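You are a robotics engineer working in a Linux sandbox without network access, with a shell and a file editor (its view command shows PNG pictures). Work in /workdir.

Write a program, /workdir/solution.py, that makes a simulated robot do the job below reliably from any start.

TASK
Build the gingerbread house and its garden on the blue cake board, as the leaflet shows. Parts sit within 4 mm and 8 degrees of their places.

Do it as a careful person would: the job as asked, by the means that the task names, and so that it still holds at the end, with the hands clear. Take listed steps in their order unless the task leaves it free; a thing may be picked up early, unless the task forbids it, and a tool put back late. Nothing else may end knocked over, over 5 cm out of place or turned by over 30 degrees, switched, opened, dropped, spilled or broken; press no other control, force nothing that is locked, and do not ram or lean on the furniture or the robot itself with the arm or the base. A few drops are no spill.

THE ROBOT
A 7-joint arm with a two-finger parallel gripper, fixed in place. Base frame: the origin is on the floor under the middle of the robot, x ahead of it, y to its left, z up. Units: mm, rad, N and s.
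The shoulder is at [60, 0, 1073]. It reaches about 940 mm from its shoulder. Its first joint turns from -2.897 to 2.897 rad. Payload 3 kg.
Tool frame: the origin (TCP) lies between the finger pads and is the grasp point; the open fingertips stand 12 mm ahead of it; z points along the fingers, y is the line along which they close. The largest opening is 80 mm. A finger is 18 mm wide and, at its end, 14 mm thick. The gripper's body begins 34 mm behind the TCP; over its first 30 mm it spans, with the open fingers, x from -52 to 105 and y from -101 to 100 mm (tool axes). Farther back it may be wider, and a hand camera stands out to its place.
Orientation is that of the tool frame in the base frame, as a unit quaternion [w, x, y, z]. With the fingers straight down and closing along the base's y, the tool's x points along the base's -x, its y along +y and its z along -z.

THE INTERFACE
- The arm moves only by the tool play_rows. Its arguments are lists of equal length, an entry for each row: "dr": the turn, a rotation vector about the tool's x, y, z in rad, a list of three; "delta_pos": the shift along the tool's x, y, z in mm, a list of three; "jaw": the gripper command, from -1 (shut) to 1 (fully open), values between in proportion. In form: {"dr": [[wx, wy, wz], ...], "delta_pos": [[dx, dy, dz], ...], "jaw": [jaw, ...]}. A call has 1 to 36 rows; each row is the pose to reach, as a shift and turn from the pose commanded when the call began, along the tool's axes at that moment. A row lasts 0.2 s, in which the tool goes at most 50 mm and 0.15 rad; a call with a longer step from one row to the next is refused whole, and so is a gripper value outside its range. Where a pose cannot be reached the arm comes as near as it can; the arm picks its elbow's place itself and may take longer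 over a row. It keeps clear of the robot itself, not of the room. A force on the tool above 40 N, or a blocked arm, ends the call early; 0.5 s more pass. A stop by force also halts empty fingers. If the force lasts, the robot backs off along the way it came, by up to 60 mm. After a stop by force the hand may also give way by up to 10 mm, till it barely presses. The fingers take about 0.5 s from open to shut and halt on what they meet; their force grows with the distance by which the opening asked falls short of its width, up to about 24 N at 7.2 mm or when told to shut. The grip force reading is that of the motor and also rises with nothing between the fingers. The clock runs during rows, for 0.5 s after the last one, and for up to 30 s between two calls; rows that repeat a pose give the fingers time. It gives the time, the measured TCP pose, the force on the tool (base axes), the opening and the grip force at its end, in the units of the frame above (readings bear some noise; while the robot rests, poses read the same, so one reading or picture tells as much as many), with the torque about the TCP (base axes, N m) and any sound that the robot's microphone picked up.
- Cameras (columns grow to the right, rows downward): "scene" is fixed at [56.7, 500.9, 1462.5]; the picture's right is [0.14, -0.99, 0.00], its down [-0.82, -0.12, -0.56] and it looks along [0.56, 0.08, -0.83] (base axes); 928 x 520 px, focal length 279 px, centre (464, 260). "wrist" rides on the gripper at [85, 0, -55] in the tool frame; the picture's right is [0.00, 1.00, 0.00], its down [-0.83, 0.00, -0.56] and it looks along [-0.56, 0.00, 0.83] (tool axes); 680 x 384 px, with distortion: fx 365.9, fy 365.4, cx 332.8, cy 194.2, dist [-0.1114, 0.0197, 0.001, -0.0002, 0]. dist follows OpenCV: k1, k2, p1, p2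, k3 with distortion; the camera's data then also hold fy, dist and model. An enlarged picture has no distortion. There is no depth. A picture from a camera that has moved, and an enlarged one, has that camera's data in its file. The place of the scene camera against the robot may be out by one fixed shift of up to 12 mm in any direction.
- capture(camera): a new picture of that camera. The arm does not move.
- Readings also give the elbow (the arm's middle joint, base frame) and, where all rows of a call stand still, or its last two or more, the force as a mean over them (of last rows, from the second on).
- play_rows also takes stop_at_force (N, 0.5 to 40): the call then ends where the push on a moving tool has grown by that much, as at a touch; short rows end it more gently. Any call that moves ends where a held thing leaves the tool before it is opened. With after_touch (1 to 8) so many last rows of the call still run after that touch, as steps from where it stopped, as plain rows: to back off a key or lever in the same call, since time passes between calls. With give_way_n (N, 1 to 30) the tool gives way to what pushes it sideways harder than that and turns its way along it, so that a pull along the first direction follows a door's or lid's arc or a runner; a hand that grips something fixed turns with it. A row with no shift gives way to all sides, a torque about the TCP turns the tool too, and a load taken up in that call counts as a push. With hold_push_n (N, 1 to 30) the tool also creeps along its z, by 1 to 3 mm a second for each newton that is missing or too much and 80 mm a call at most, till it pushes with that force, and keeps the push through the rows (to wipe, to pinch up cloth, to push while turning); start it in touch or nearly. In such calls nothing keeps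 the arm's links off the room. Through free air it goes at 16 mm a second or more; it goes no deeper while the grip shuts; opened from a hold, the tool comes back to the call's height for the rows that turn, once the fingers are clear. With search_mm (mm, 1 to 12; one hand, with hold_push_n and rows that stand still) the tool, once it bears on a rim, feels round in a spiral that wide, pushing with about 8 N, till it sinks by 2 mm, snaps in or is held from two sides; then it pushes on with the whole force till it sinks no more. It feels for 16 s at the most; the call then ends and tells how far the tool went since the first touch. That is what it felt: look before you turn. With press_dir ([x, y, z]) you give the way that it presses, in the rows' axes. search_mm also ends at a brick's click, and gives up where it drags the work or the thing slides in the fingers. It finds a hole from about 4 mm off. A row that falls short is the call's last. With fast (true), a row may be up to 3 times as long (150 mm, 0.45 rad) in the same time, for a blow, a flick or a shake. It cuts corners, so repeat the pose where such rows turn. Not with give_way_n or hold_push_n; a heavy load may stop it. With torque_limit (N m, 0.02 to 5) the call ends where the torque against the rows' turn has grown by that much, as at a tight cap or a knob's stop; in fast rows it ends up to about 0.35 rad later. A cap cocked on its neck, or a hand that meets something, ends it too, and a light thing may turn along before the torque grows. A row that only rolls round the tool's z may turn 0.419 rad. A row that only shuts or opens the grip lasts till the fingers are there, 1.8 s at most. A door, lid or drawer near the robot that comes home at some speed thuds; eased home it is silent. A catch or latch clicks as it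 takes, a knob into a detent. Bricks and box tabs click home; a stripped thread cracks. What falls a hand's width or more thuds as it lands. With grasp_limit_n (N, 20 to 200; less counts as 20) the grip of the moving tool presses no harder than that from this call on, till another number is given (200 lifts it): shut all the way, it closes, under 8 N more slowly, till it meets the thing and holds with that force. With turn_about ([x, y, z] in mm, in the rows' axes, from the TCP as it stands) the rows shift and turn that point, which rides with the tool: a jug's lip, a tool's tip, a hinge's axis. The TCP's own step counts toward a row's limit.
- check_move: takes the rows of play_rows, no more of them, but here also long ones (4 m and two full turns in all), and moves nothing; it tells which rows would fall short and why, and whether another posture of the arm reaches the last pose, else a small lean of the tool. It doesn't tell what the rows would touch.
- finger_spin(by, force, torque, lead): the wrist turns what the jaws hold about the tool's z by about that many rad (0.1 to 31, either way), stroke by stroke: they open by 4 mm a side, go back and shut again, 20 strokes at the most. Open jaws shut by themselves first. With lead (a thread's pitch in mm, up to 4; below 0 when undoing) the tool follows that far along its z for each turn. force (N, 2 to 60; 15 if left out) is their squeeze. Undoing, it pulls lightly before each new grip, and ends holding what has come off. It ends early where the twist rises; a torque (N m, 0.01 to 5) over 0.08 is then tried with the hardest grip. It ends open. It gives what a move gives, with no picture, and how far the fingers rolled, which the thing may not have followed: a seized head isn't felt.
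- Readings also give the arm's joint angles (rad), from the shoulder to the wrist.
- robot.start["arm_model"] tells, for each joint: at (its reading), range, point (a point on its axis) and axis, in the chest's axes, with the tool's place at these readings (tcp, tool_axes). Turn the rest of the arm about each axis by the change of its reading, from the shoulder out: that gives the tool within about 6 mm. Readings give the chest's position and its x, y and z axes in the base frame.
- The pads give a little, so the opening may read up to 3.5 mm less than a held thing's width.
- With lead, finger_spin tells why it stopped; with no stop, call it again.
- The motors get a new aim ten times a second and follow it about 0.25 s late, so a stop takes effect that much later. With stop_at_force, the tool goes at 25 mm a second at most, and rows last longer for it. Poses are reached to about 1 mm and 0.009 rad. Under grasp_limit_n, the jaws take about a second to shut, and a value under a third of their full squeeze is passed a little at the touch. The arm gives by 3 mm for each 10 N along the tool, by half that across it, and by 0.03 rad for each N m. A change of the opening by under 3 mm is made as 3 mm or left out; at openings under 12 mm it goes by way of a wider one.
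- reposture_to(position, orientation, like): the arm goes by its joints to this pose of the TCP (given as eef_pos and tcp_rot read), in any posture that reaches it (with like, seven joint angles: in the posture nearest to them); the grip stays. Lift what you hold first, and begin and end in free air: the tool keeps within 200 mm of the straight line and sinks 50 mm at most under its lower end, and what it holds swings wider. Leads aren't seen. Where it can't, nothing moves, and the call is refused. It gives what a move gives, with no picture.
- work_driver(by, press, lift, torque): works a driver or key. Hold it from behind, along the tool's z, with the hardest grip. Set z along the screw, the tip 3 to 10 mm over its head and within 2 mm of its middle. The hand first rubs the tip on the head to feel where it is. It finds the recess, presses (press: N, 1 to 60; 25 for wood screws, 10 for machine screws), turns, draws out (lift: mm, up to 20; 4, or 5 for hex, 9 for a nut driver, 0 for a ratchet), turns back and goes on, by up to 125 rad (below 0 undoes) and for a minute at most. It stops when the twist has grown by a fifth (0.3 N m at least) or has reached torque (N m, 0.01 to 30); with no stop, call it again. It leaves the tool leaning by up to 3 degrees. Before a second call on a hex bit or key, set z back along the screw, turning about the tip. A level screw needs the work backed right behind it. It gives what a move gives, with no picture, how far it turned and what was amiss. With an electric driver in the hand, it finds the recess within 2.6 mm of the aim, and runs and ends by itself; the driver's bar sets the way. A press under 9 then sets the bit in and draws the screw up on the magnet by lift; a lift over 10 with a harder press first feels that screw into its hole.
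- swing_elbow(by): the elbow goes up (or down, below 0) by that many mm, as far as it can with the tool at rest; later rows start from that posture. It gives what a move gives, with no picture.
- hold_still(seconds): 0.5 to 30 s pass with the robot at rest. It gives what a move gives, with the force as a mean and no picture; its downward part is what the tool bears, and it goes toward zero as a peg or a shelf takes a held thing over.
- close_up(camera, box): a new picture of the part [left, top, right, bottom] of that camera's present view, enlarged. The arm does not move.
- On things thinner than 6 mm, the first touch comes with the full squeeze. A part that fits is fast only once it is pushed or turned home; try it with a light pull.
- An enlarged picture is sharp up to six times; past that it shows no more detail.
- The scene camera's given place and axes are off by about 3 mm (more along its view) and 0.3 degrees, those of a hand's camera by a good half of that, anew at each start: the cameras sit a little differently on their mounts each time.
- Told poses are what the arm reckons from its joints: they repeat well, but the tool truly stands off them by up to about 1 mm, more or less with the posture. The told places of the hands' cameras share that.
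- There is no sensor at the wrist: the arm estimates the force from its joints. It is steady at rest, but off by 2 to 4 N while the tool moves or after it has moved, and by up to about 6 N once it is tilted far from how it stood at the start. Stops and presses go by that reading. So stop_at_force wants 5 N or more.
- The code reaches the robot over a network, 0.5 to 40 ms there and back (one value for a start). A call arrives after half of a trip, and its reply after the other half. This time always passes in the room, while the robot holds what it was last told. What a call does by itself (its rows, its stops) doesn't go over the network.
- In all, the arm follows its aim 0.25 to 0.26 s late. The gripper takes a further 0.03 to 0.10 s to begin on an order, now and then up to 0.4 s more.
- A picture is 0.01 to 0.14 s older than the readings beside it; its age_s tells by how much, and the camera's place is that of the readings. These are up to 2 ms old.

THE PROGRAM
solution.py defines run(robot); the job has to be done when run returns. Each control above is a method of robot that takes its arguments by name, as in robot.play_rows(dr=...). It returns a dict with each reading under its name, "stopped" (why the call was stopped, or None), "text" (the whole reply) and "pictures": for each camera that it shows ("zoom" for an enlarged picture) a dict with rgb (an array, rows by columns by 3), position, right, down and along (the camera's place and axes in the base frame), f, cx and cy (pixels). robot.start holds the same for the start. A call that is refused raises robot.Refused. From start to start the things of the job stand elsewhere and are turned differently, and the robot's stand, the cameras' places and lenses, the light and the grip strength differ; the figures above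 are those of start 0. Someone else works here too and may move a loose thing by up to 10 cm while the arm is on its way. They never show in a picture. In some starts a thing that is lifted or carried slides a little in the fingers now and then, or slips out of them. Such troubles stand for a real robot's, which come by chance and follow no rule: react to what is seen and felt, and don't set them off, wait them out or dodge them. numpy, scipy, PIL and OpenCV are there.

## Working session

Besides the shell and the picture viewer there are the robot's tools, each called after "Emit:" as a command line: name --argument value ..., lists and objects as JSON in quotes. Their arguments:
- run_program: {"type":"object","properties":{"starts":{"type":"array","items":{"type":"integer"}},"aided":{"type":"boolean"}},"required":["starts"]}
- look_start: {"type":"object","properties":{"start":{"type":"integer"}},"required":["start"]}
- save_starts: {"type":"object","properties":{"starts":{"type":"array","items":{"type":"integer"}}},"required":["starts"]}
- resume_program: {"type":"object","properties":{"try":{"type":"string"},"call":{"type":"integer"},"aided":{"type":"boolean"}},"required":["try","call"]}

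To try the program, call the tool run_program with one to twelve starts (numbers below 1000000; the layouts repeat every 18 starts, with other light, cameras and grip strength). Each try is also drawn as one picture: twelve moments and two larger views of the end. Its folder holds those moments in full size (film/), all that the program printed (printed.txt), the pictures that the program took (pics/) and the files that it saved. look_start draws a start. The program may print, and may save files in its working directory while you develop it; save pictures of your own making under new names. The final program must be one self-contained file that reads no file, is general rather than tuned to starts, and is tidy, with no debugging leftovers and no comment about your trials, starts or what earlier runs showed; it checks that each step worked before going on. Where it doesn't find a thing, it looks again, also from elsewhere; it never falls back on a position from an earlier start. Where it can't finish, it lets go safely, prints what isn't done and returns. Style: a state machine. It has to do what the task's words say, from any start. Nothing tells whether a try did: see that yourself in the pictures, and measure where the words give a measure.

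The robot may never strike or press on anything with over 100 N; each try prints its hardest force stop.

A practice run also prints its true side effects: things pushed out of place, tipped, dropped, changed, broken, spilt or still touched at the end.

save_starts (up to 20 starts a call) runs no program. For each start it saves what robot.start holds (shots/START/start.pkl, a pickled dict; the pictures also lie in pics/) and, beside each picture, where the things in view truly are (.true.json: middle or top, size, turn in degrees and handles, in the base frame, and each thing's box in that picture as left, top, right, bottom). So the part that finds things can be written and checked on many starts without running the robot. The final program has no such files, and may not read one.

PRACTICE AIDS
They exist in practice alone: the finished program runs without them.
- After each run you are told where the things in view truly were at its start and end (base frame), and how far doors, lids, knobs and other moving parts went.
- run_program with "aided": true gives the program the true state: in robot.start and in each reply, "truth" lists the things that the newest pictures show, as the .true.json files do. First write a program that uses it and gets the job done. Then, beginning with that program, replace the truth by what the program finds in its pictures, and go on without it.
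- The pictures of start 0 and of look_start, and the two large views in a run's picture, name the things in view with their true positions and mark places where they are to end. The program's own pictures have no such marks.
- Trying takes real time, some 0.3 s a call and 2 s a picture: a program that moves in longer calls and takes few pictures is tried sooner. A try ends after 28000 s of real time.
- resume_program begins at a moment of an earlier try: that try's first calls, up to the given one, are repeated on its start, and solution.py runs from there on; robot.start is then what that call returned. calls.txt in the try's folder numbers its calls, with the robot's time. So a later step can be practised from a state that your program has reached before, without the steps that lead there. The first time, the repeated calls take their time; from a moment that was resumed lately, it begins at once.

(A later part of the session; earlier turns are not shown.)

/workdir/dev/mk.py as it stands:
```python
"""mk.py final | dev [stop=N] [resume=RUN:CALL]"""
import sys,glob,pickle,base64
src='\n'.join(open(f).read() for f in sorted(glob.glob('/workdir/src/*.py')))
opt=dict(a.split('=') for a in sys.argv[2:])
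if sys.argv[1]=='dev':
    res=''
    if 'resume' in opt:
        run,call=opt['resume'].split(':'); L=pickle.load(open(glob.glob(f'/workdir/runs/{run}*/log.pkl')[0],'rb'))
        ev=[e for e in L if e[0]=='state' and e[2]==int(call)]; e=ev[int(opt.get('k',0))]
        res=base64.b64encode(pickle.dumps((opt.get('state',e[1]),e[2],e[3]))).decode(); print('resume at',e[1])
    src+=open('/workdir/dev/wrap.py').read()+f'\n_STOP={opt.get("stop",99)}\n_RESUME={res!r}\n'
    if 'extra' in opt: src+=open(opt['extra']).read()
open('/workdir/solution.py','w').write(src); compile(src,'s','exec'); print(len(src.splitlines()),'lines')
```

```bash
cd /workdir; cat src/e_plan.py
```

```text
# ------------------------------------------------------------------------------ the plan

FROM_ABOVE = -0.55      # the upward part of the fingers' direction is less than this
ON_FACE, ON_SIDE = (np.pi / 2, 0, 0), (0, rad(102), 0)      # the turns by which a part falls over


@dataclass(eq=False)
class Grip:
    pose: np.ndarray    # of the tool in the part's frame
    width: float
    cost: float
    squash: float       # to what share of its width the pads press the part
    span: float         # what the open jaws have to take in
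    tipped: np.ndarray  # how the closing jaws tip the part, where the hand leans to reach it


@dataclass
class Kind:
    shape: Shape
    symmetry: int       # in how many turns about its z it looks the same
    grips: list
    spare_grips: list   # for when it has fallen over
    squeeze: float      # by how much the jaws are asked to shut under its width
    face: tuple = (0, 1, 0)     # the side from which it is seen best
    rock: float = 0.003         # how far it may rock from pad to pad
    drop: float = 0.0           # how far over its seat it is let go
    falls: tuple = (ON_FACE,)   # the ways in which it can lie
    squat: bool = False         # caught aslant on its socket's rim, it looks nearly as if it were seated

    @property
    def brittle(self):
        return self.squeeze == PINCH


def grips(width, yaws, spots, tilts, cost=0.0, squash=1.0):
    """Grips with the middle of the pads at spots of a part, tilted by so many degrees."""
    return [Grip(pose(spot) @ pointing(yaw, rad(tilt)) @ inverse(PADS), width, cost + (tilt / 35) ** 2, squash,
                 width, np.eye(4)) for yaw, spot, tilt in itertools.product(yaws, spots, tilts)]


def leaning(upright, degrees, pivot):
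    """Grips by the faces that reach farther: the hand leans, and the part tips about a height as the jaws shut."""
    return [replace(grip, cost=grip.cost + 2.5 + degrees / 8,
                    span=grip.width + 2 * rad(degrees) * (grip.pose[2, 3] - pivot + 12),
                    tipped=pose(Z * pivot, X * side * rad(degrees)) @ pose(Z * -pivot))
            for grip in upright for side in (-1, 1)]


BY_FACES, BY_EDGES, ALL_ROUND = (0, np.pi), (-np.pi / 2, np.pi / 2), np.arange(16) * np.pi / 8
SLIGHT, STEEP = (0, -12, 12, -24, 24), (0, -12, 12, -22, 22, -30, 30, -37, 37, -45, 45)


def low_grips(width, yaws, heights, reach, fall=ON_FACE):
    """Grips for a part that lies, with the pads reaching just past its middle.

    With the hand leaning halfway toward the part's top, they serve to stand it up again."""
    return [Grip(pose(Z * height, np.multiply(side, fall)) @ pose(Z * (9 * (np.cos(tilt) + abs(np.sin(tilt))) - reach + short))
                 @ pointing(yaw, tilt) @ inverse(PADS), width, 4 + short + index / 2, 1.0, width, np.eye(4))
            for side, yaw, (index, height), tilt, short in itertools.product(
                (-1, 1), yaws, enumerate(heights), rad([0, 22, -22, -40, -45, -50]), (-1.5, 0, 0.8, 3))
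            if short < 3 or reach > 4]


def gable():
    by_peak = grips(7, BY_FACES, [(0, 0, 84)], SLIGHT, squash=0.9)
    by_eave = grips(7, BY_FACES, [(-45, 0, 56), (45, 0, 56)], STEEP, 6, 0.9)
    return Kind(gable_shape(), 2, by_peak + leaning(by_peak, 7, 4.5) + leaning(by_peak, 12, 4.5) + by_eave, [], 4.2)


def roof():
    def by_knob(height, tilts):
        return grips(28, BY_FACES, [(8.3, 0, height)], tilts, squash=0.945)

    holds = (by_knob(18, (0,)) + by_knob(20.5, STEEP[1:]) + leaning(by_knob(24, STEEP), 6, 20)
             + leaning(by_knob(26.5, STEEP), 10, 20) + grips(27, BY_EDGES, [(8.3, 0, 20.5)], STEEP, 3.5, 0.93))
    return Kind(roof_shape(), 1, holds, [], 2.7, face=(0, 0, 1))


def gumdrop(material):
    holds = grips(19.5, ALL_ROUND, [(0, 0, 18)], STEEP, squash=0.94)
    spare = low_grips(19.5, BY_EDGES, [12], 6) + low_grips(21, BY_FACES, [10.5], 6)
    return Kind(gumdrop_shape(material), 16, holds, spare, 4.2, face=(0, 0, 0), drop=2, squat=True)


def chimney():
    holds = grips(26, BY_FACES, [(0, 0, 32)], STEEP) + grips(30, BY_EDGES, [(0, 0, 34)], SLIGHT, 2)
    spare = low_grips(29, BY_EDGES, [34], 2) + low_grips(26, BY_FACES, [31], -2, ON_SIDE)
    return Kind(chimney_shape(), 2, holds, spare, 2.0, falls=(ON_FACE, ON_SIDE))


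def tree(shape):
    """Trees are too thin to be pinched by their faces, so they hang by the tips of a tier."""
    spare = low_grips(33.5, BY_EDGES, [49], 1.5) + low_grips(43.4, BY_EDGES, [29], 1.5) + low_grips(52, BY_EDGES, [6], 1.5)
    return Kind(shape, 2, grips(33.5, BY_EDGES, [(0, 0, 51)], STEEP), spare, 2.5, rock=0.03)


KINDS = {
    'gable': gable(),
    'wall': Kind(wall_shape(), 2, grips(7, BY_FACES, [(0, 0, 42)], SLIGHT, squash=0.9),
                 low_grips(74, BY_EDGES, [47, 29, 11], 2) + low_grips(58, BY_FACES, [29], 2), 4.2),
    'door': Kind(door_shape(), 2, grips(29.5, BY_EDGES, [(0, 0, 28)], STEEP)
                 + grips(29.5, BY_EDGES, [(0, -4, 33), (0, 4, 33)], STEEP, 1),
                 low_grips(29.5, BY_EDGES, [28, 10], 2) + low_grips(46.8, BY_FACES, [23.4], 2), 3.3),
    'roof': roof(),
    'chimney': chimney(),
    'dark tree': tree(dark_tree_shape()),
    'pale tree': tree(pale_tree_shape()),
    'orange gumdrop': gumdrop(ORANGE),
    'purple gumdrop': gumdrop(PURPLE),
    'yellow gumdrop': gumdrop(YELLOW),
    'fence': Kind(fence_shape(), 2, grips(60, BY_EDGES, [(0, 0, 23), (0, 0, 27)], SLIGHT),
                  low_grips(60, BY_EDGES, [25, 15, 6], 2), PINCH, drop=1),
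    'candy stick': Kind(stick_shape(), 16, grips(12, ALL_ROUND, [(0, 0, 42)], SLIGHT),
                        low_grips(12, BY_EDGES, [45, 28, 11], 4.2), 3.2, face=(0, 0, 0)),
}


class Part(Body):
    def __init__(self, name, T=NOWHERE, carrier=None):
        self.name, self.kind = name, KINDS[name]
        super().__init__(self.kind.shape, T, carrier)

    @property
    def fallen(self):
        return bool(self.T[2, 2] < 0.8)

    @property
    def grips(self):
        """Those that come from above."""
        return [grip for grip in self.kind.grips + self.kind.spare_grips * self.fallen
                if (self.T @ grip.tipped @ grip.pose)[2, 2] < FROM_ABOVE]


@dataclass
class Gate:
    """A stretch of the way into a seat on which a part may catch, as heights over the seat."""
    top: float
    passed: float
    swivel: float = 0.0     # the part goes through it turned by this much, to be narrower


@dataclass(eq=False)
class Seat:
    """A part's place on a base, and the way from which it comes in, in its own frame."""
    name: str
    base: Body
    pose: np.ndarray
    gates: list
    rim: bool = True        # whether the last gate is a socket with a level rim
    way: tuple = (0, 0, 1)
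    mate: 'Seat' = None     # the seat of the part that it slots into
    part: Part = None
    tries: int = 0

    @property
    def T(self):
        if self.mate:
            return self.base.T @ pose((*self.mate.part.local[:2, 3], 0), self.pose[:3, :3])
        return self.base.T @ self.pose

    def has(self, part):
        """Whether the part sits here, well within what the leaflet allows."""
        kind, local = part.kind, inverse(self.T) @ part.T
        spin = 0 if kind.symmetry > 2 else wrapped(heading(local[:3, 0]) * kind.symmetry) / kind.symmetry
        off = part.centre - apply(self.T, kind.shape.centre)
        return (part.name == self.name and np.linalg.norm(off) < 3.2 and not (kind.squat and off[2] > 0.9)
                and np.hypot(np.arccos(min(local[2, 2], 1)), spin) < rad(5.5))


def leaflet_steps(board):
    def seat(name, place, *gates, yaw=0.0, z=0.0, **more):
        return Seat(name, board, pose((*place, z), Z * yaw), list(gates), **more)

    across, sides = np.pi / 2, (-1, 1)
    pitch = np.arctan2(RIDGE[1] - EAVE[1], EAVE[0])
    on_slope = pose((EAVE[0], 0, EAVE[1]), Y * pitch) @ pose((-42.7, 0, 0))
    dark_trees = [seat('dark tree', place, Gate(10.5, 4.5), yaw=across) for place in TREES]
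    return [
        [seat('gable', (0, HOUSE_Y + side * 42.1), Gate(12.5, 3.5)) for side in sides],
        [seat('wall', (side * 51.75, HOUSE_Y), Gate(82, 52, rad(30)), Gate(12.5, 4.5), yaw=across) for side in sides],
        [seat('door', (0, DOOR_Y), Gate(9.5, 4.5))],
        [Seat('roof', board, pose(Y * HOUSE_Y, Z * yaw) @ on_slope, [Gate(10, 2.5)], rim=False, way=(-0.15, 0, 1))
         for yaw in (0, np.pi)],
        [seat('chimney', (0, HOUSE_Y), Gate(10, 2.5), z=99.3, rim=False)],
        dark_trees,
        [seat('pale tree', place, Gate(70, 65), Gate(35, 30), Gate(10.5, 4.5), rim=False, mate=mate)
         for place, mate in zip(TREES, dark_trees)],
        [seat(colour + ' gumdrop', place, Gate(7, 2.5), rim=False)
         for colour, place in zip(('orange', 'purple', 'yellow'), GUMDROPS)],
        [seat('fence', place, Gate(9.5, 4.5)) for place in FENCES],
        [seat('candy stick', place, Gate(15.5, 6)) for place in STICKS],
    ]


@dataclass
class Plan:
    part: Part
    seat: Seat
    grip: Grip
    turn: float         # of the part on its seat, one of those in which it looks the same
    pick_opening: float = 0.0
    place_opening: float = 0.0

    @property
    def depth(self):
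        """How far the fingertips reach down past the part's top."""
        return apply(self.part.T, self.part.shape.corners)[:, 2].max() - self.pick()[2, 3] + 15

    @property
    def way(self):
        return self.seat.T[:3, :3] @ self.seat.way

    @property
    def seated(self):
        return self.seat.T @ turned(Z, self.turn)

    def pick(self, height=0.0):
        return shifted(self.part.T @ self.grip.tipped @ self.grip.pose, Z * height)

    def over(self, height=0.0):
        """The part's pose at a height over the place where it is let go."""
        return shifted(self.seated, self.way * (self.part.kind.drop + height))

    def place(self, height=0.0):
        return self.over(height) @ self.grip.pose

    def hidden(self, height, bodies):
        """How much of the part the others hide from the camera at a height over its seat."""
        others = [body for body in bodies if body is not self.part]
        return hidden_share(Body(self.part.shape, self.over(height)), self.place(height), others)


def room_for_hand(T, way, width, obstacles):
    """The cost of bringing the open hand to a pose along a way, and the opening that suits best."""
    best = np.inf, 0
    for play, cost in ((7, 0), (4.5, 0.4), (3, 1.2)):
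        opening = min(width + 2 * play, 80)
        shape, least = hand_shape(round(opening)), 8
        for height in (0, 12, 30, 60):
            if least > 1:
                least = clearance(Body(shape, shifted(T, way * height)), obstacles, least)
        if least > 1:
            best = min(best, (cost + ((8 - least) / 3.5) ** 2, opening))
        if least == 8:
            break
    return best


def hidden_share(body, T, obstacles):
    """How much of a body the obstacles hide from the camera when the tool is at T."""
    origin = (T @ CAMERA)[:3, 3]
    sight = apply(body.T, body.shape.wires[::4]) - origin
    return np.mean(cast(obstacles, origin, unit(sight))[0] < np.linalg.norm(sight, axis=1))


def viewpoints(part, start, bodies, views):
    """Poses of the tool from which the camera sees a part's face unlike in the views, the best first."""
    others, face = [body for body in bodies if body is not part], part.T[:3, :3] @ part.kind.face

    def cost(T):
        sight = (T @ CAMERA)[:3, 2]
        edge_on = max(0.8 - abs(sight @ face), 0)
        alike = max([0] + [sight @ view.T[:3, 2] - 0.7 for view in views])
        return strain(T) + 5 * hidden_share(part, T, others) + 10 * edge_on + 40 * alike + 0.4 * gap(start, T)[1]

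    poses = [looking_at(part.centre, yaw, CAMERA_PITCH, distance) for yaw in ALL_ROUND for distance in (230, 300)]
    return sorted((T for T in poses if strain(T) < np.inf), key=cost)[:10]


def plans(parts, seats, bodies, held=None):
    """The ways to bring one of the parts to one of the seats, the best first; held is the grip, if it has one."""
    known = {}

    def remembered(function, T, *arguments):
        key = function, (np.round(T, 2) + 0).tobytes()
        if key not in known:
            known[key] = function(T, *arguments)
        return known[key]

    queue = []
    for part in parts:
        turns = np.arange(part.kind.symmetry) * 2 * np.pi / part.kind.symmetry
        for seat, turn, grip in itertools.product(seats, turns, [held] if held else part.grips):
            plan = Plan(part, seat, grip, turn, grip.width if held else 0)
            if seat.name == part.name and plan.place()[2, 2] < FROM_ABOVE:
                ends = [plan.place()] if held else [plan.place(), plan.pick()]
                cost = grip.cost + sum(remembered(strain, T) - 2 * np.log(-T[2, 2]) for T in ends)
                queue.append((cost + 3 * seat.tries, len(queue), plan))
    heapq.heapify(queue)
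    while queue and queue[0][0] < np.inf:
        cost, index, plan = heapq.heappop(queue)
        if plan.place_opening:
            yield plan
            continue
        obstacles = [body for body in bodies if body is not plan.part]
        if plan.pick_opening:
            extra, plan.place_opening = remembered(room_for_hand, plan.place(), plan.way, plan.grip.width, obstacles)
            if extra < np.inf:
                extra += 6 * plan.hidden(plan.seat.gates[-1].top + 3, bodies)
        else:
            extra, plan.pick_opening = remembered(room_for_hand, plan.pick(), Z, plan.grip.span, obstacles)
        heapq.heappush(queue, (cost + extra, index, plan))


def route(hand, load, goal, obstacles):
    """Waypoints to the goal: up, across and down, no higher than it takes; None if there is no room."""
    start, obstacles = hand.T, [body for body in obstacles if body is not load]
    riders = [(hand.shape, np.eye(4))] + ([(load.shape, load.local)] if load else [])

    def room(T, limit):
        return min(clearance(Body(shape, T @ local), obstacles, limit) for shape, local in riders)

    lowest = min(start[2, 3], goal[2, 3])
    ends = min(room(start, 10), room(goal, 10)) - 1.5
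    for pull, rise in sorted(itertools.product((0, 70, 140), range(0, 301, 30)), key=sum):
        first, last = raised(start, lowest + rise, pull), raised(goal, lowest + rise, pull)
        legs = (first, last, 20 if rise else ends + 1), (start, first, ends), (last, goal, ends)
        if all(room(T, least + 1) > least and posture(T)[0] < FULL_STRETCH
               for A, B, least in legs for T in sweep(A, B, 18, 0.15)):
            return [first, last, goal]
    return None
```

```bash
cd /workdir; cat src/f_table.py
```

```text
# ------------------------------------------------------------------------------ the table

LOOSE_PARTS = ('roof', 'roof', 'chimney', 'orange gumdrop', 'purple gumdrop', 'yellow gumdrop')
RESTING_LEVELS = (TABLE_TOP + 2, RACK_TOP + 2, RACK_TOP + 12)
LOOSE_LEVELS = (TABLE_TOP + 1.3, TRAY_FLOOR + 1.1)  # from close by, every level looks a little high
SEEN = 0.42     # the support from which a fit is believed

# How far a body's pose may be off, as twists in its own frame.
FLAT = (8, 8, 0, 0, 0, 0.08)
SNUG = (1, 1, 0.2, 0.008, 0.003, 0.02)
SHIFTED = (4, 4, 2, 0.003, 0.003, 0.1)
FREE = (4, 4, 4, 0.1, 0.1, 0.1)


def levelled(T, height):
    return pose((*T[:2, 3], height), Z * heading(T[:3, 0]))


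class Table:
    """What stands on the table and where, as far as the pictures have shown it."""

    def __init__(self):
        self.board, self.leaflet = Body(board_shape()), Body(leaflet_shape())
        self.rack, self.tray = Body(rack_shape()), Body(tray_shape())
        self.levels = {self.board: BOARD_TOP, self.leaflet: TABLE_TOP, self.rack: RACK_TOP, self.tray: TABLE_TOP}
        self.parts = [Part(name, self.rack.T @ pose((x, y, 0)), self.rack)
                      for name, (_, _, places) in RACK_SLOTS.items() for x, y in places]
        self.parts += map(Part, LOOSE_PARTS)
        self.bodies = [TABLE, *self.levels, *self.parts]

    def riders(self, body):
        return [part for part in self.parts if part.carrier is body]

    def others(self, body):
        return [other for other in self.bodies if other is not body]

    def under(self, point):
        """The board or the rack, if the point is over one of them."""
        bases = [self.board, self.rack]
        return [*bases, None][cast(bases, point + Z * 50, -Z[None])[1][0]]

    def free_to_lift(self, part):
        above = [other for other in self.parts if other is not part]
        return all(clearance(Body(part.shape, shifted(part.T, Z * height)), above, 1) > -2 for height in (8, 20))

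    def vacant(self, part, seats):
        """The seats that no other part is near, those best for the arm first."""
        others = [other for other in self.parts if other is not part]
        free = [seat for seat in seats if seat.T[2, 3] > 0 and clearance(Body(part.shape, seat.T), others, 13) > 12]
        return sorted(free, key=lambda seat: abs(radius(seat.T[:3, 3]) - 550))

    def beds(self, part, share):
        """Free places on the tray for a part that stands (share 0), lies (1), or is let go in between."""
        rests = [lying(part.shape, pose(-apply(turn, part.shape.centre) * [1, 1, 0]) @ turn, 4)
                 for turn in (pose(turn=np.multiply(share, fall)) for fall in part.kind.falls[:None if share else 1])]
        yaws = ALL_ROUND[::2] if share else [yaw for yaw in ALL_ROUND[::4] if yaw < 2 * np.pi / part.kind.symmetry]
        spots = [pose((x, y, 0), Z * yaw) @ rest for rest in rests for yaw in yaws
                 for x in (-55, -25, 25, 55) for y in (-100, -70, -35, 0, 35, 70, 100)]
        return self.vacant(part, [
            Seat(part.name, TABLE, inverse(TABLE.T) @ self.tray.T @ spot, [Gate(10, 2)], rim=False, way=spot[2, :3])
            for spot in spots if (np.abs(apply(spot, part.shape.corners)[:, :2]) < (95, 139)).all()])

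    def parking(self, part):
        """Free places where a part can stand for a while: slots of the rack, or the tray's floor.

        A stout part that has fallen need not be turned all the way back: let go aslant, it drops onto its foot."""
        if part.name not in RACK_SLOTS:
            return self.beds(part, 0.2 * part.fallen)
        length, width, _ = RACK_SLOTS[part.name]
        return self.vacant(part, [Seat(part.name, self.rack, pose((x, y, 0)), [Gate(11, 4.5)])
                                  for half_x, half_y, places in RACK_SLOTS.values()
                                  if half_x >= length and half_y >= width for x, y in places])

    def locate(self, body, views, middle, within):
        """Searches the views for an upright body within a distance of a point; tells whether it is there."""
        group = [body, *self.riders(body)]
        known = [other for other in self.bodies if other not in group]
        rest, turn = pose((0, 0, self.levels.get(body, TABLE_TOP + 2))), np.pi
        if body is self.leaflet:
            rest, turn = rest @ turned(Z, bearing(middle) - np.pi / 2), 0.7
        spread = FLAT if body in self.levels else (5, 5, 2, 0, 0, 0.1)
        found = [(0, body.T)]
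        for merit, body.T in search(group, [rest], views, known, middle, within, turn):
            support = fit(body, views, known, spread, np.clip(body.shape.radius / 7, 6, 20), group[1:])
            if support > SEEN:
                found.append((support * merit, body.T))
        body.T = max(found, key=lambda pair: pair[0])[1]
        return len(found) > 1

    def sightings(self, part, views, middle, within):
        """Poses in which a part may stand or lie within a distance of a point."""
        found = []
        for turns in ([0 * X], [90 * X], [35 * X, 60 * X], [90 * Y, 180 * X]):
            rests = [lying(part.shape, pose(turn=rad(turn)), level) for turn in turns for level in RESTING_LEVELS]
            found += [T for _, T in search([part], rests, views, self.others(part), middle, within, wanted=2)]
        return found

    def identify(self, part, views, guesses):
        """Puts a part where the views bear out one of the guesses best; tells whether they bear out any.

        A pose that keeps to its guess, and one that is upright, get the benefit of the doubt."""
        found = [(SEEN, part.T)]
        fits = ((FREE, 7, 0.04),) if part.kind.squat else ((SNUG, 3, 0.07), (SHIFTED, 7, 0.04), (FREE, 9, 0))
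        for guess in guesses:
            for spread, reach, credit in fits:
                part.T = guess
                support = fit(part, views, self.bodies, spread, reach)
                found.append((support + credit - 0.06 * (part.T[2, 2] < 0.7), part.T))
        support, part.T = max(found, key=lambda pair: pair[0])
        T = part.T
        # A fit that was held back by its guess gets farther from where it ended.
        while SEEN < support < 0.75 and (gain := fit(part, views, self.bodies, FREE, 7) - support) > 0.05:
            support, T = support + gain, part.T
        if part.kind.symmetry > 2:
            T = T @ turned(Z, heading(T[2]) - np.pi / 2)    # a round part's x is kept level
        part.put(T, self.under(apply(T, part.shape.centre)))
        return support > SEEN

    def follow(self, body, views, reach=4):
        """Refits the board, the rack or the tray; tells whether it is where it was taken to be."""
        before = body.T = levelled(body.T, self.levels[body])
        spread = (reach / 2, reach / 2, 0.5, 0.001, 0.001, reach / 300)
        if fit(body, views, self.bodies, spread, reach, self.riders(body)) < SEEN:
            body.T = before
            return False
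        return True

    def refit(self, part, views, spread, reach):
        """Refits a part; tells whether it is where it was taken to be."""
        before = part.T
        if fit(part, views, self.bodies, spread, reach) < SEEN:
            part.T = before
            return False
        return True

    def refit_loose(self, part, views):
        """Refits a loose part, which stands level unless it rests on a rim."""
        if not self.refit(part, views, (3, 3, 2, 0.06, 0.06, 0.08), 6):
            return False
        free = part.T
        part.T = levelled(free, min(LOOSE_LEVELS, key=lambda level: abs(level - free[2, 3])))
        distance, angle = gap(part.T, free)
        if distance > 3 or angle > 0.07 or not self.refit(part, views, (1, 1, 0.5, 0.003, 0.003, 0.04), 3):
            part.T = free
        return True

    def refit_held(self, part, squash, views, pads):
        """Refits the part in the fingers if it has clearly slid or swung between the pads."""
        shape = part.shape.squashed(inverse(part.T) @ pads, squash)

        def attempt(slide, spread):
            body = Body(shape, shifted(part.T, -Z * slide))
            return fit(body, views, self.others(part), spread, 4, frame=pads), body.T

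        as_held, _ = attempt(0, (0.05, 0.1, 0.05, 0.0005, 0.0005, 0.0005))
        swung = (0.5, 0.25, 1.5, part.kind.rock, 0.03, 0.004)
        support, T = max((attempt(slide, swung) for slide in (0, -4, 4, 8, 12)),
                         key=lambda found: found[0] - 0.004 * gap(part.T, found[1])[0])
        if support > max(as_held + 0.06, 0.6):
            part.T = T
```

```bash
cd /workdir; cat src/g_job.py
```

```text
# ------------------------------------------------------------------------------ the job

HOVER = 70.0        # over a grip, for the look before and after
MOST_TRIES = 6      # for each seat
# Where a part that catches is tried next: along the camera's view, in which it is seen least well, and across.
NUDGES = [(0, 0), (0, 0), (-1.4, 0), (1.4, 0), (0, 1), (0, -1), (-2.6, 0), (2.6, 0),
          (-1.2, 1.4), (1.2, -1.4), (-1.2, -1.4), (1.2, 1.4)]


class Job:
    """The state machine: each state is a method that returns the next one."""

    def __init__(self, robot):
        self.arm, self.table = Arm(robot), Table()
        self.steps = leaflet_steps(self.table.board)
        self.plan = None
        self.views = []         # pictures that the next state goes on with
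        self.guesses = []       # where a part that went missing may be
        self.gates = []         # those that the part in the hand has still to pass
        self.attempts = 0       # at the first of them
        self.board_searches = 0

    def run(self):
        state = self.find_board
        while state:
            state = state()

    # -- helpers

    @property
    def seats(self):
        return [seat for step in self.steps for seat in step]

    @property
    def open_seats(self):
        """The free seats of the first step that is not done."""
        return next(filter(None, ([seat for seat in step if not seat.part] for step in self.steps)), [])

    @property
    def load(self):
        return next(iter(self.table.riders(self.arm.hand)), None)

    def follow_route(self, goal):
        path = route(self.arm.hand, self.load, goal, self.table.bodies)
        if not (path and self.arm.reaches(*path) and self.arm.move(*path)):
            return False
        self.arm.raise_elbow()
        return True

    def travel(self, goal):
        """Goes to a pose round everything that is known; tells whether it arrived.

        Where the joints do not allow that, it goes by way of an easy pose."""
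        if self.follow_route(goal):
            return True
        if self.load and not self.arm.holding:
            return False
        stop = easy_pose(bearing(self.arm.T[:3, 3]))
        if not self.arm.reaches(stop):
            return self.unwind(stop) and self.follow_route(goal)
        return self.arm.reaches(stop, goal) and self.follow_route(stop) and self.follow_route(goal)

    def unwind(self, goal):
        """Frees a wrist that has flipped over: up into free air, and from there by the joints."""
        stops = [raised(self.arm.T, height, pull) for height in (1020, 980, 940) for pull in (0, 80, 160)]
        return any(map(self.follow_route, stops)) and self.arm.reposture(goal)

    def view_of(self, target, swing=0.0, pitch=0.35, distance=440):
        """A picture of a point in a list, if need be from nearer the robot; it is empty if the arm cannot get there."""
        for ease in (0, 0.25, 0.5):
            if self.travel(looking_at(target, bearing(target) + swing * (1 - ease), pitch + ease, distance)):
                return [self.arm.look()]
        return []

    def look_at(self, body, margin=8):
        """The whole view from where the hand is, and an enlarged one of a body."""
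        whole = self.arm.look()
        return [whole, *self.arm.look_closer(body, whole, margin)]

    def first_workable(self, candidates):
        for plan in itertools.islice(candidates, 60):
            fetch = [] if self.load else [plan.pick(HOVER), plan.pick(), plan.pick(HOVER)]
            if self.arm.reaches(easy_pose(bearing(plan.part.centre)), *fetch, plan.place(HOVER), plan.place()):
                return plan
        return None

    def detours(self, part, places, seats):
        """Plans that bring a part to a place where it can be taken anew, with a grip that suits one of the seats."""
        others = self.table.others(part)
        useful = (place for place in places[:120]
                  if not place.has(part) and self.first_workable(plans([Part(part.name, place.T)], seats, others)))
        while some := list(itertools.islice(useful, 8)):
            yield from itertools.islice(plans([part], some, self.table.bodies), 12)

    def ways(self, parts, seats):
        """Series of plans that bring one of the parts nearer to one of the seats, the most direct first."""
        table = self.table
        yield plans(parts, seats, table.bodies)
        for part in parts:
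            parking = table.parking(part)
            if part.fallen:
                yield plans([part], parking[:48], table.bodies)
                yield self.detours(part, table.beds(part, 1), parking[:16])
            else:
                yield self.detours(part, parking, seats)
        for other in table.riders(None):
            if other not in parts and clearance(other, parts, 30) < 30:
                away = [place for place in table.parking(other) if clearance(Body(other.shape, place.T), parts, 50) == 50]
                yield plans([other], away[:6], table.bodies)

    # -- states that find things

    def find_board(self):
        arm, table = self.arm, self.table
        self.board_searches += 1
        table.locate(table.board, [arm.look('scene')], SHOULDER, 1200)
        arm.move(shifted(arm.T, Z * max(1100 - arm.T[2, 3], 0)))
        guesses = [table.board.centre] * table.board.found
        guesses += [around_shoulder(angle, 580) for angle in bearing(arm.T[:3, 3]) + np.arange(0, -3, -0.6)]
        for guess in guesses:
            self.views = self.view_of(guess)
            if self.views and table.locate(table.board, self.views, guess, 600):
                arm.gains = arm.gains * white_balance(table.board, self.views)
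                self.views[0].adjust(arm.correction, arm.gains)
                return self.find_leaflet
        return self.finish

    def find_leaflet(self):
        table, middle = self.table, self.table.board.centre
        behind = around_shoulder(bearing(middle), radius(middle) + 220) + Z * 130
        for swing in (0, 0.4, -0.4):
            if table.locate(table.leaflet, self.views + self.view_of(behind, swing, 1.0, 480), middle, 450):
                break
        return self.calibrate_camera

    def calibrate_camera(self):
        arm, table = self.arm, self.table
        close = [view for swing, pitch in ((1.1, 0.6), (0, 0.1), (-1.1, 0.6))
                 for view in self.view_of(table.board.centre, swing, pitch, 260)]
        if fit(table.board, self.views + close, table.bodies, FLAT, 10) < 0.6 * SEEN:
            return self.find_board if self.board_searches < 3 else self.finish
        arm.correction = calibrate(table.board, self.views + close, table.bodies)
        return self.survey

    def survey(self):
        """Looks to both sides of the board for whatever has not been found."""
        table, middle = self.table, self.table.board.centre
        for swing, farther in ((0.6, 0), (0.9, 0), (0.4, 150), (0.3, -150)):
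            missing = [body for body in (table.rack, *table.riders(None), table.tray) if not body.found]
            if not missing:
                break
            for side in (-1, 1):
                self.views += self.view_of(around_shoulder(bearing(middle) + side * swing, radius(middle) + farther))
            for body in missing:
                if self.plan and body in table.parts:
                    guesses = [seat.T for seat in table.parking(body) if seat.base is table.rack]
                    table.identify(body, self.views, guesses + table.sightings(body, self.views, middle, 600))
                else:
                    table.locate(body, self.views, middle, 600)
        return self.choose

    def seek(self):
        """Looks from three sides for a part that is not where it was taken to be."""
        table, part = self.table, self.plan.part
        middle = np.r_[part.centre[:2], RACK_TOP + 20]
        views = [view for swing in (0, 1.1, -1.1) for view in self.view_of(middle, swing, 0.5, 330)]
        for body in (table.board, table.rack, table.tray):
            if np.linalg.norm(body.centre - middle) < 220 and not table.follow(body, views, 6):
                table.locate(body, views, body.centre, 350)
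        guesses = [part.T, *self.guesses, *table.sightings(part, views, middle, 220)]
        if table.identify(part, views, guesses):
            return self.examine
        part.put(NOWHERE, None)
        self.guesses = []
        return self.choose

    def examine(self):
        """Looks closely at how the part that was sought stands or lies."""
        table, part = self.table, self.plan.part
        middle, views = part.centre, []
        for swing in (-0.9, 0.9):
            for whole in self.view_of(middle, swing, 0.65, 260):
                views += self.arm.look_closer(part, whole, 20) or [whole]
        guesses = [part.T, *(T for T in self.guesses if gap(T, part.T)[0] < 40)]
        table.identify(part, views, guesses + table.sightings(part, views, middle, part.shape.radius + 30))
        for seat in self.open_seats:
            if seat.has(part):
                seat.part = part
        self.guesses = []
        return self.choose

    # -- states that fetch a part

    def choose(self):
        table, seats = self.table, [seat for seat in self.open_seats if seat.tries < MOST_TRIES]
        if not seats:
            return self.finish
        used = [seat.part for seat in self.seats]
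        parts = [part for part in table.parts if part not in used and part.name in [seat.name for seat in seats]]
        ready = [part for part in parts if part.found and table.free_to_lift(part)]
        plan = next(filter(None, map(self.first_workable, self.ways(ready, seats))), None)
        if plan:
            self.plan = plan
            (plan.seat if plan.seat in seats else seats[0]).tries += 1
            return self.approach
        if all(part.found for part in parts):
            return self.finish
        for seat in seats:
            seat.tries += MOST_TRIES // 2
        self.views = []
        return self.survey

    def approach(self):
        arm, table, plan, part = self.arm, self.table, self.plan, self.plan.part
        if part.kind.brittle:
            arm.trim_jaws(plan.grip.width)
        arm.jaws(plan.pick_opening)
        if not self.travel(plan.pick(HOVER)):
            return self.choose
        expected, self.views = part.T, self.look_at(part)
        if part.carrier:
            seen = table.follow(part.carrier, self.views, 6) and table.refit(part, self.views, SNUG, 3)
        else:
            seen = table.refit_loose(part, self.views)
        if not seen:
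            return self.seek
        return self.grasp if gap(part.T, expected)[0] < 8 else self.choose

    def grasp(self):
        arm, table, plan, part = self.arm, self.table, self.plan, self.plan.part
        height = plan.depth + 8
        arm.move(plan.pick(height))
        views = self.look_at(part)
        if not table.refit(part, views, np.multiply(SNUG, 0.6), 2.5):
            return self.seek
        if not part.carrier:
            table.refit_loose(part, self.views + views)
        arm.settle(plan.pick(height))
        if arm.creep(-Z * height, 3):
            arm.settle(plan.pick())
            if part.kind.brittle:
                arm.pinch(plan.grip.width)
            else:
                arm.jaws(plan.grip.width + 3)
                arm.jaws(plan.grip.width - part.kind.squeeze)
            if arm.holding and arm.width < plan.grip.width + 2.4:
                self.guesses = [part.T]
                # The pads centre and square the part; its other errors stay.
                error = twist(inverse(plan.pick()) @ arm.T) * [1, 0, 1, 0, 1, 0]
                part.put(arm.T @ inverse(plan.grip.pose @ pose(error[:3], error[3:])), arm.hand)
                return self.lift
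            arm.jaws(plan.pick_opening)
        arm.creep(Z * height, 4, 8)
        return self.seek

    def lift(self):
        arm = self.arm
        for height, stride in ((16, 3), (25, 5)):
            arm.creep(Z * height, stride, 10)
            if not arm.holding:
                return self.lost
        return self.carry

    def lost(self):
        """The part has slipped out of the fingers."""
        arm, plan, part = self.arm, self.plan, self.plan.part
        self.guesses.append(plan.seated)
        fallen = shifted(part.T, Z * (RACK_TOP - part.T[2, 3]))
        part.put(min(fallen, *self.guesses, key=lambda T: gap(T, fallen)[0] + 30 * (T is fallen)), None)
        arm.jaws(plan.pick_opening)
        arm.creep(Z * 50, 5, 10)
        return self.seek

    # -- states that set a part in

    def target(self, height, aside=0.0, swivel=0.0):
        """The tool's pose that holds the part at a height over its seat."""
        return self.plan.over(height) @ pose(Y * aside, Z * swivel) @ inverse(self.load.local)

    def height(self):
        """How high the part in the hand is over its seat."""
        way = self.plan.way
        return (self.load.T - self.plan.over())[:3, 3] @ way / (way @ way)

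    def go_to_height(self, height):
        if abs(height - self.height()) > 1:
            self.arm.creep(self.plan.way * (height - self.height()), 4, 9)

    def lookout(self):
        """The height from which the part in the hand and its seat are first looked at."""
        heights = self.plan.seat.gates[0].top + np.arange(25, 101, 15)
        return next((height for height in heights if self.plan.hidden(height, self.table.bodies) < 0.25), heights[0])

    def easiest(self, *poses):
        """Of poses of the tool, the one that suits the arm best and leaves the hand the most room."""
        obstacles = self.table.others(self.load)
        return min(poses, key=lambda T: strain(T) - clearance(Body(self.arm.hand.shape, T), obstacles, 10))

    def entry(self, height, nudge):
        """The target for the next gate, turned as that asks, the way that is nearest."""
        poses = [self.target(height, swivel=side * self.gates[0].swivel) for side in (-1, 1)]
        nearest = min(poses, key=lambda T: gap(T, self.arm.T)[1])
        return shifted(nearest, spun(np.r_[nudge, 0.0], heading(-nearest[:3, 0])))

    def watch(self):
        """Refits the part in the hand and its seat to fresh pictures; tells whether the seat's base was seen."""
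        arm, table, part, seat = self.arm, self.table, self.load, self.plan.seat
        views = self.look_at(part, 14)
        table.refit_held(part, self.plan.grip.squash, views, arm.T @ PADS)
        seen = seat.base is TABLE or table.follow(seat.base, views[:1])
        if seat.mate:
            table.refit(seat.mate.part, views, (0.3, 0.5, 0.1, 0.003, 0.002, 0.005), 2.5)
        return seen

    def sound(self):
        """Sets the part down on its socket's rim, to square it and to feel how far it hangs from the fingers."""
        rim, part = self.gates[0].top, self.load
        self.go_to_height(rim + 16)
        self.arm.settle(self.easiest(self.target(rim + 16, 5), self.target(rim + 16, -5)))
        if not self.arm.creep(self.plan.way * -20, 1.5, 7):
            part.T = shifted(part.T, Z * (rim + 0.5 - self.height()))
        self.go_to_height(rim + 5)

    def carry(self):
        table, seat = self.table, self.plan.seat
        self.gates, self.attempts = list(seat.gates), 0
        for looked_again in (False, True):
            height, swivel = self.lookout(), self.gates[0].swivel
            arrived = self.travel(self.easiest(self.target(height, swivel=swivel), self.target(height, swivel=-swivel)))
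            if not self.arm.holding:
                return self.lost
            if not arrived:
                return self.put_back
            if self.watch() or looked_again:
                break
            views = self.view_of(seat.base.centre) + self.view_of(seat.base.centre, 0.8)
            if not (table.follow(seat.base, views, 8) or table.locate(seat.base, views, seat.base.centre, 350)):
                return self.put_back
        return self.insert

    def insert(self):
        arm, plan, gate = self.arm, self.plan, self.gates[0]
        self.go_to_height(gate.top + 3)
        self.watch()
        self.go_to_height(gate.top + 3)
        arm.settle(self.entry(gate.top + 3, NUDGES[self.attempts]), self.load.local[:3, 3])
        goal = gate.passed - 2.5 if self.gates[1:] else 0 if plan.part.kind.drop else -2
        arm.creep(plan.way * (goal - self.height()), 1.5, 9)
        if not arm.holding:
            return self.lost
        self.watch()
        if self.height() > gate.passed:
            return self.back_off
        self.gates, self.attempts = self.gates[1:], 0
        if not self.gates:
            return self.release
        arm.settle(self.target(self.height()))
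        return self.insert

    def back_off(self):
        """The part has stopped short: it has caught on something, or hangs lower than it was taken to."""
        seat = self.plan.seat
        self.attempts += 1
        if self.attempts == len(NUDGES):
            self.go_to_height(seat.gates[0].top + 15)
            return self.put_back
        if seat.rim and not self.gates[1:] and self.attempts % 4 == 1 and not self.load.kind.brittle:
            self.sound()
        if self.gates[0] is seat.gates[0]:
            self.go_to_height(self.lookout())
            self.watch()
        return self.insert if self.arm.holding else self.lost

    def put_back(self):
        """Finds a place to park the part in the hand."""
        table, plan = self.table, self.plan
        if not self.arm.holding:
            return self.lost
        if plan.seat not in self.seats:
            return self.set_down
        parking = self.first_workable(plans([plan.part], table.parking(plan.part), table.bodies, plan.grip))
        if not parking:
            return self.set_down
        self.plan = parking
        return self.carry

    def set_down(self):
        """Lowers the part until it rests on whatever is under it, and lets go."""
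        arm, plan, part = self.arm, self.plan, self.plan.part
        arm.creep(Z * (TABLE_TOP - 3 - apply(part.T, part.shape.corners)[:, 2].min()), 4, 7)
        arm.jaws(plan.grip.width + 9)
        part.put(part.T, None)
        arm.creep(Z * (plan.depth + 12), 4, 8)
        return self.seek

    def release(self):
        arm, plan = self.arm, self.plan
        arm.jaws(plan.place_opening)
        plan.part.put(plan.seated, None if plan.seat.base is TABLE else plan.seat.base)
        self.guesses = []
        arm.creep(plan.way * (plan.depth + 12), 4, 8)
        return self.check

    def check(self):
        """Looks from two sides whether the part sits in its place now that it is let go."""
        arm, table, plan, part = self.arm, self.table, self.plan, self.plan.part
        views = []
        for _ in range(2):
            if any(map(self.travel, viewpoints(part, arm.T, table.bodies, views))):
                views += self.look_at(part)
        if part.carrier:
            table.follow(part.carrier, views)
        if table.identify(part, views, [plan.seated]) and plan.seat.has(part):
            plan.seat.part = part
            return self.choose
        self.guesses = [plan.seated]
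        return self.seek

    def finish(self):
        self.travel(easy_pose(bearing(self.arm.T[:3, 3])))
        undone = [seat.name for seat in self.seats if not seat.part]
        print('Not done: ' + ', '.join(undone) if undone else 'The house and its garden are built.')


def run(robot):
    Job(robot).run()
```

```bash
cd /workdir; cat dev/wrap.py; cat dev/ev.sh; cat dev/cases2.py; python3 dev/mk.py dev; tail -5 solution.py
```

```text
# ======================= development wrapper =======================
import pickle as _pk, time as _time, traceback as _tb, base64 as _b64
_LOG, _CUR = [], {'call': 0, 'state': '', 'truth': None, 'job': None, 'time': 0}
def _r(T): t = twist(T); return '[%.1f %.1f %.1f|%.1f %.1f %.1f]' % (*t[:3], *np.degrees(t[3:]))
def _name(b):
    t = _CUR['job'].table
    return getattr(b, 'name', None) or {id(t.board): 'board', id(t.rack): 'rack', id(t.tray): 'tray', id(t.leaflet): 'leaflet'}.get(id(b), '?')
def _say(*a):
    _LOG.append(('say', ' '.join(str(x) for x in a)))
class _Proxy:
    def __init__(self, robot): self.r, self.start, self.Refused = robot, robot.start, robot.Refused
    def __getattr__(self, name):
        def call(**k):
            _CUR['call'] += 1; t = _time.time()
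            try: rep = getattr(self.r, name)(**k)
            except self.r.Refused as e:
                _say('   REFUSED', name, str(e)[:200]); raise
            if rep.get('truth'): _CUR['truth'] = rep['truth']
            _CUR['time'] = rep.get('time_s', _CUR['time'])
            _LOG.append(('call', _CUR['call'], name, k, {a: b for a, b in rep.items() if a != 'pictures'}, _time.time() - t))
            if name == 'check_move':
                if 'would fall short' in rep: _say('   short', str(rep['would fall short'])[:160])
            elif name != 'close_up':
                _say('   #%d %s n%d d%s f%s w%.1f g%.0f %s' % (_CUR['call'], name[:4], len(k.get('jaw', [])), np.round(k.get('delta_pos', [[0]])[-1], 1).tolist(), rep['force'], rep['width'], rep['grasp_force'], (rep['stopped'] or '')[:90] + str(rep.get('heard', '') or '')))
            return rep
        return call
def _snap(job):
    B = job.table.bodies; idx = {id(b): i for i, b in enumerate(B)}; idx[id(job.arm.hand)] = -1
    return [(b.local.copy(), idx[id(b.carrier)] if b.carrier else None, b.T.copy()) for b in B]
_look, _fit, _locate = Arm.look, fit, Table.locate
def _look2(self, camera='wrist', box=None):
    v = _look(self, camera, box); v.id = _CUR['call']
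    _LOG.append(('view', v.id, v.T.copy(), v.focal, v.middle, self.T.copy(), self.width, self.gains, _CUR['state'], _snap(_CUR['job']), _CUR['truth']))
    return v
Arm.look = _look2
def _truth_err(b):
    c = b.centre; best = min(_CUR['truth'] or [], key=lambda t: np.linalg.norm(c - t['centre']), default=None)
    if best is None or np.linalg.norm(c - best['centre']) > 12: return ''
    return ' err%s %.0f t%s' % (np.round(c - best['centre'], 1).tolist(), np.degrees(wrapped(2 * (heading(b.T[:3, 0]) - rad(best['yaw']))) / 2), best['tilt'])
def fit(body, views, others, spread, reach, riders=(), frame=None):
    before = body.T; s = _fit(body, views, others, spread, reach, riders, frame)
    if not _CUR.get('quiet'):
        F = before if frame is None else frame
        _say('  fit %s %s %.2f %s%s' % (_name(body), [v.id for v in views], s, _r(inverse(F) @ body.T @ inverse(before) @ F), _truth_err(body)))
        _LOG.append(('fit', _name(body), _CUR['job'].table.bodies.index(body), [v.id for v in views], s, before, np.array(spread), reach, frame, _snap(_CUR['job'])))
    _CUR['best'] = max(_CUR.get('best', 0), s); _CUR.setdefault('all', []).append(s)
    return s
def _locate2(self, body, *a, **k):
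    _CUR['quiet'], _CUR['best'] = True, 0; ok = _locate(self, body, *a, **k); _CUR['quiet'] = False
    _say('  locate', _name(body), [v.id for v in a[0]], ok, '%.2f' % _CUR['best'], _r(body.T), _truth_err(body)); return ok
Table.locate = _locate2
_refit_held = Table.refit_held
def _rh(self, part, squash, views, pads):
    before = part.T; _CUR['quiet'], _CUR['best'], _CUR['all'] = True, 0, []; r = _refit_held(self, part, squash, views, pads); _CUR['quiet'] = False
    _say('  held', part.name, [v.id for v in views], 'as %.2f best %.2f' % (_CUR['all'][0], _CUR['best']), 'MOVED ' + _r(inverse(pads) @ part.T @ inverse(before) @ pads) if gap(before, part.T)[0] > 0.01 else '', _truth_err(part)); return r
Table.refit_held = _rh
_identify = Table.identify
def _id2(self, part, views, guesses):
    _CUR['quiet'], _CUR['best'], _CUR['all'] = True, 0, []; ok = _identify(self, part, views, guesses); _CUR['quiet'] = False
    seat = _CUR['job'].plan.seated
    _say('  ident', part.name, [v.id for v in views], ok, np.round(_CUR['all'], 2).tolist(), _r(inverse(seat) @ part.T) if gap(seat, part.T)[0] < 20 else 'at' + _r(part.T), _truth_err(part))
    _LOG.append(('fit', part.name, self.bodies.index(part), [v.id for v in views], _CUR['best'], part.T, None, 0, None, _snap(_CUR['job']))); return ok
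Table.identify = _id2
def _state(job):
    P = job.table.parts; S = [s for st in job.steps for s in st]; plan = job.plan
    d = dict(snap=_snap(job), seats=[(P.index(s.part) if s.part else None, s.tries) for s in S], corr=job.arm.correction, gains=job.arm.gains, opening=job.arm.opening, plan=None)
    if plan: d['plan'] = {**vars(plan), 'part': P.index(plan.part), 'seat': S.index(plan.seat) if plan.seat in S else 0, 'grip': vars(plan.grip)}
    return _pk.loads(_pk.dumps(d))
def _restore(job, d):
    B, P, S = job.table.bodies, job.table.parts, [s for st in job.steps for s in st]
    for b, (local, c, _) in zip(B, d['snap']): b.carrier, b.local = (None if c is None else job.arm.hand if c < 0 else B[c]), local
    for s, (p, n) in zip(S, d['seats']): s.part, s.tries = (None if p is None else P[p]), n
    job.arm.correction, job.arm.gains, job.arm.opening = d['corr'], d['gains'], d['opening']
    job.gates = list(S[d['plan']['seat']].gates) if d['plan'] else []
    if d['plan']: p = d['plan']; p.pop('drop', 0); job.plan = Plan(**{**p, 'part': P[p['part']], 'seat': S[p['seat']], 'grip': Grip(**p['grip'])})
def run(robot):
    job = _CUR['job'] = Job(_Proxy(robot)); state = job.find_board; t0 = _time.time(); _CUR['truth'] = robot.start.get('truth')
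    if _RESUME:
        name, _CUR['call'], d = _pk.loads(_b64.b64decode(_RESUME)); _restore(job, d); state = getattr(job, name)
    try:
        while state:
            n = _CUR['state'] = state.__name__; p = job.plan
            extra = ''
            if n == 'approach': extra = '%s grip %s%s open %.0f/%.0f try %d' % (p.part.name, _r(p.grip.pose @ inverse(pointing(0))), ' LEAN%.0f' % np.degrees(twist(p.grip.tipped)[3]) if p.grip.span > p.grip.width else '', p.pick_opening, p.place_opening, p.seat.tries)
            if n in ('release', 'check'): extra = p.part.name + ' off ' + _r(inverse(p.seated) @ p.part.T)
            _say('%s @%d t%.0f real%.0f %s' % (n.upper(), _CUR['call'], _CUR['time'], _time.time() - t0, extra))
            _LOG.append(('state', n, _CUR['call'], _state(job)))
            if n == 'choose' and sum(bool(s.part) for st in job.steps for s in st) >= _STOP: break
            state = state()
    except Exception:
        print(_tb.format_exc()[-900:]); _say(_tb.format_exc())
    finally:
        _LOG.append(('state', 'end', _CUR['call'], _state(job)))
        _pk.dump(_LOG, open('log.pkl', 'wb')); open('trace.txt', 'w').write('\n'.join(e[1] for e in _LOG if e[0] == 'say') + '\n')
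        print('real %.0f s, sim %.0f s, calls %d' % (_time.time() - t0, _CUR['time'], _CUR['call']))
#!/bin/bash
# ev.sh RUNNO : unusual events of every start
for d in /workdir/runs/$1_*; do r=$(basename $d); echo -n "${r#*_}: "; /workdir/dev/sum.sh $r 400 | awk '
/^AP/{ if($3=="dark"||$3=="pale"||$3=="candy"||$4=="gumdrop") p=$3"-"$4; else p=$3; t=""; if(/LEAN/) t=t" lean"; if(/try [2-9]/) t=t" try"$NF; if(!/try/) t=t" park"; if(t!="") printf "%s%s%s; ", p,$2,t; next}
/^short/{n++;next}
/^BACK_OFF/{printf "B(%s%s) ",p,$2; next}
/^(SEEK|LOST|PUT|SET_|Trace|INSP)/{printf "%s(%s%s) ",$1,p,$2; next}
/^SURV/{if(p!="")printf "SURVEY%s ",$2; next}
/False/{printf "False "; next}
/left the tool|REFU|thud|crash/{printf "[%s] ",substr($0,length($0)-30); next}
END{print "short x" n+0}'; done
from cases import *
from dry import descr, ok
class J(Job):
    def __init__(s,t): s.table=t
    def first_workable(s,c): return next((p for p in itertools.islice(c,60) if ok(p)),None)
sel=sys.argv[2:]
for n,(s,call,t,p,S) in enumerate(cases()):
    if n%2!=int(sys.argv[1]) and not sel or sel and f'{s}:{call}' not in sel: continue
    seats=[x for x in S if x.name==p.name and not x.part]; out=[]; j=J(t); t0=time.time(); w=where(t,p)
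    if p.name=='pale tree': seats=[x for x in seats if x.mate.part]
    for k in range(4):
        q=next(filter(None,map(j.first_workable,j.ways([p],seats))),None)
        if not q: out.append('NONE'); break
        kind='SEAT' if q.seat in seats else 'slot' if q.seat.base is t.rack else 'bed%.0f'%np.degrees(np.arccos(q.seated[2,2]))
        out.append(kind+('' if q.part is p else '('+q.part.name+')')+' '+descr(q).split()[1]); 
        if kind=='SEAT': break
        q.part.put(q.seated if q.seated[2,2]<0.8 else levelled(q.seated,q.seated[2,3] if q.seat.base is t.rack else TRAY_FLOOR),None if q.seat.base is TABLE else q.seat.base)
    print(s,call,'%-6s'%p.name[:6],w,'|',' > '.join(out),'%.0fs'%(time.time()-t0),flush=True)
2070 lines
        _pk.dump(_LOG, open('log.pkl', 'wb')); open('trace.txt', 'w').write('\n'.join(e[1] for e in _LOG if e[0] == 'say') + '\n')
        print('real %.0f s, sim %.0f s, calls %d' % (_time.time() - t0, _CUR['time'], _CUR['call']))

_STOP=99
_RESUME=''
```

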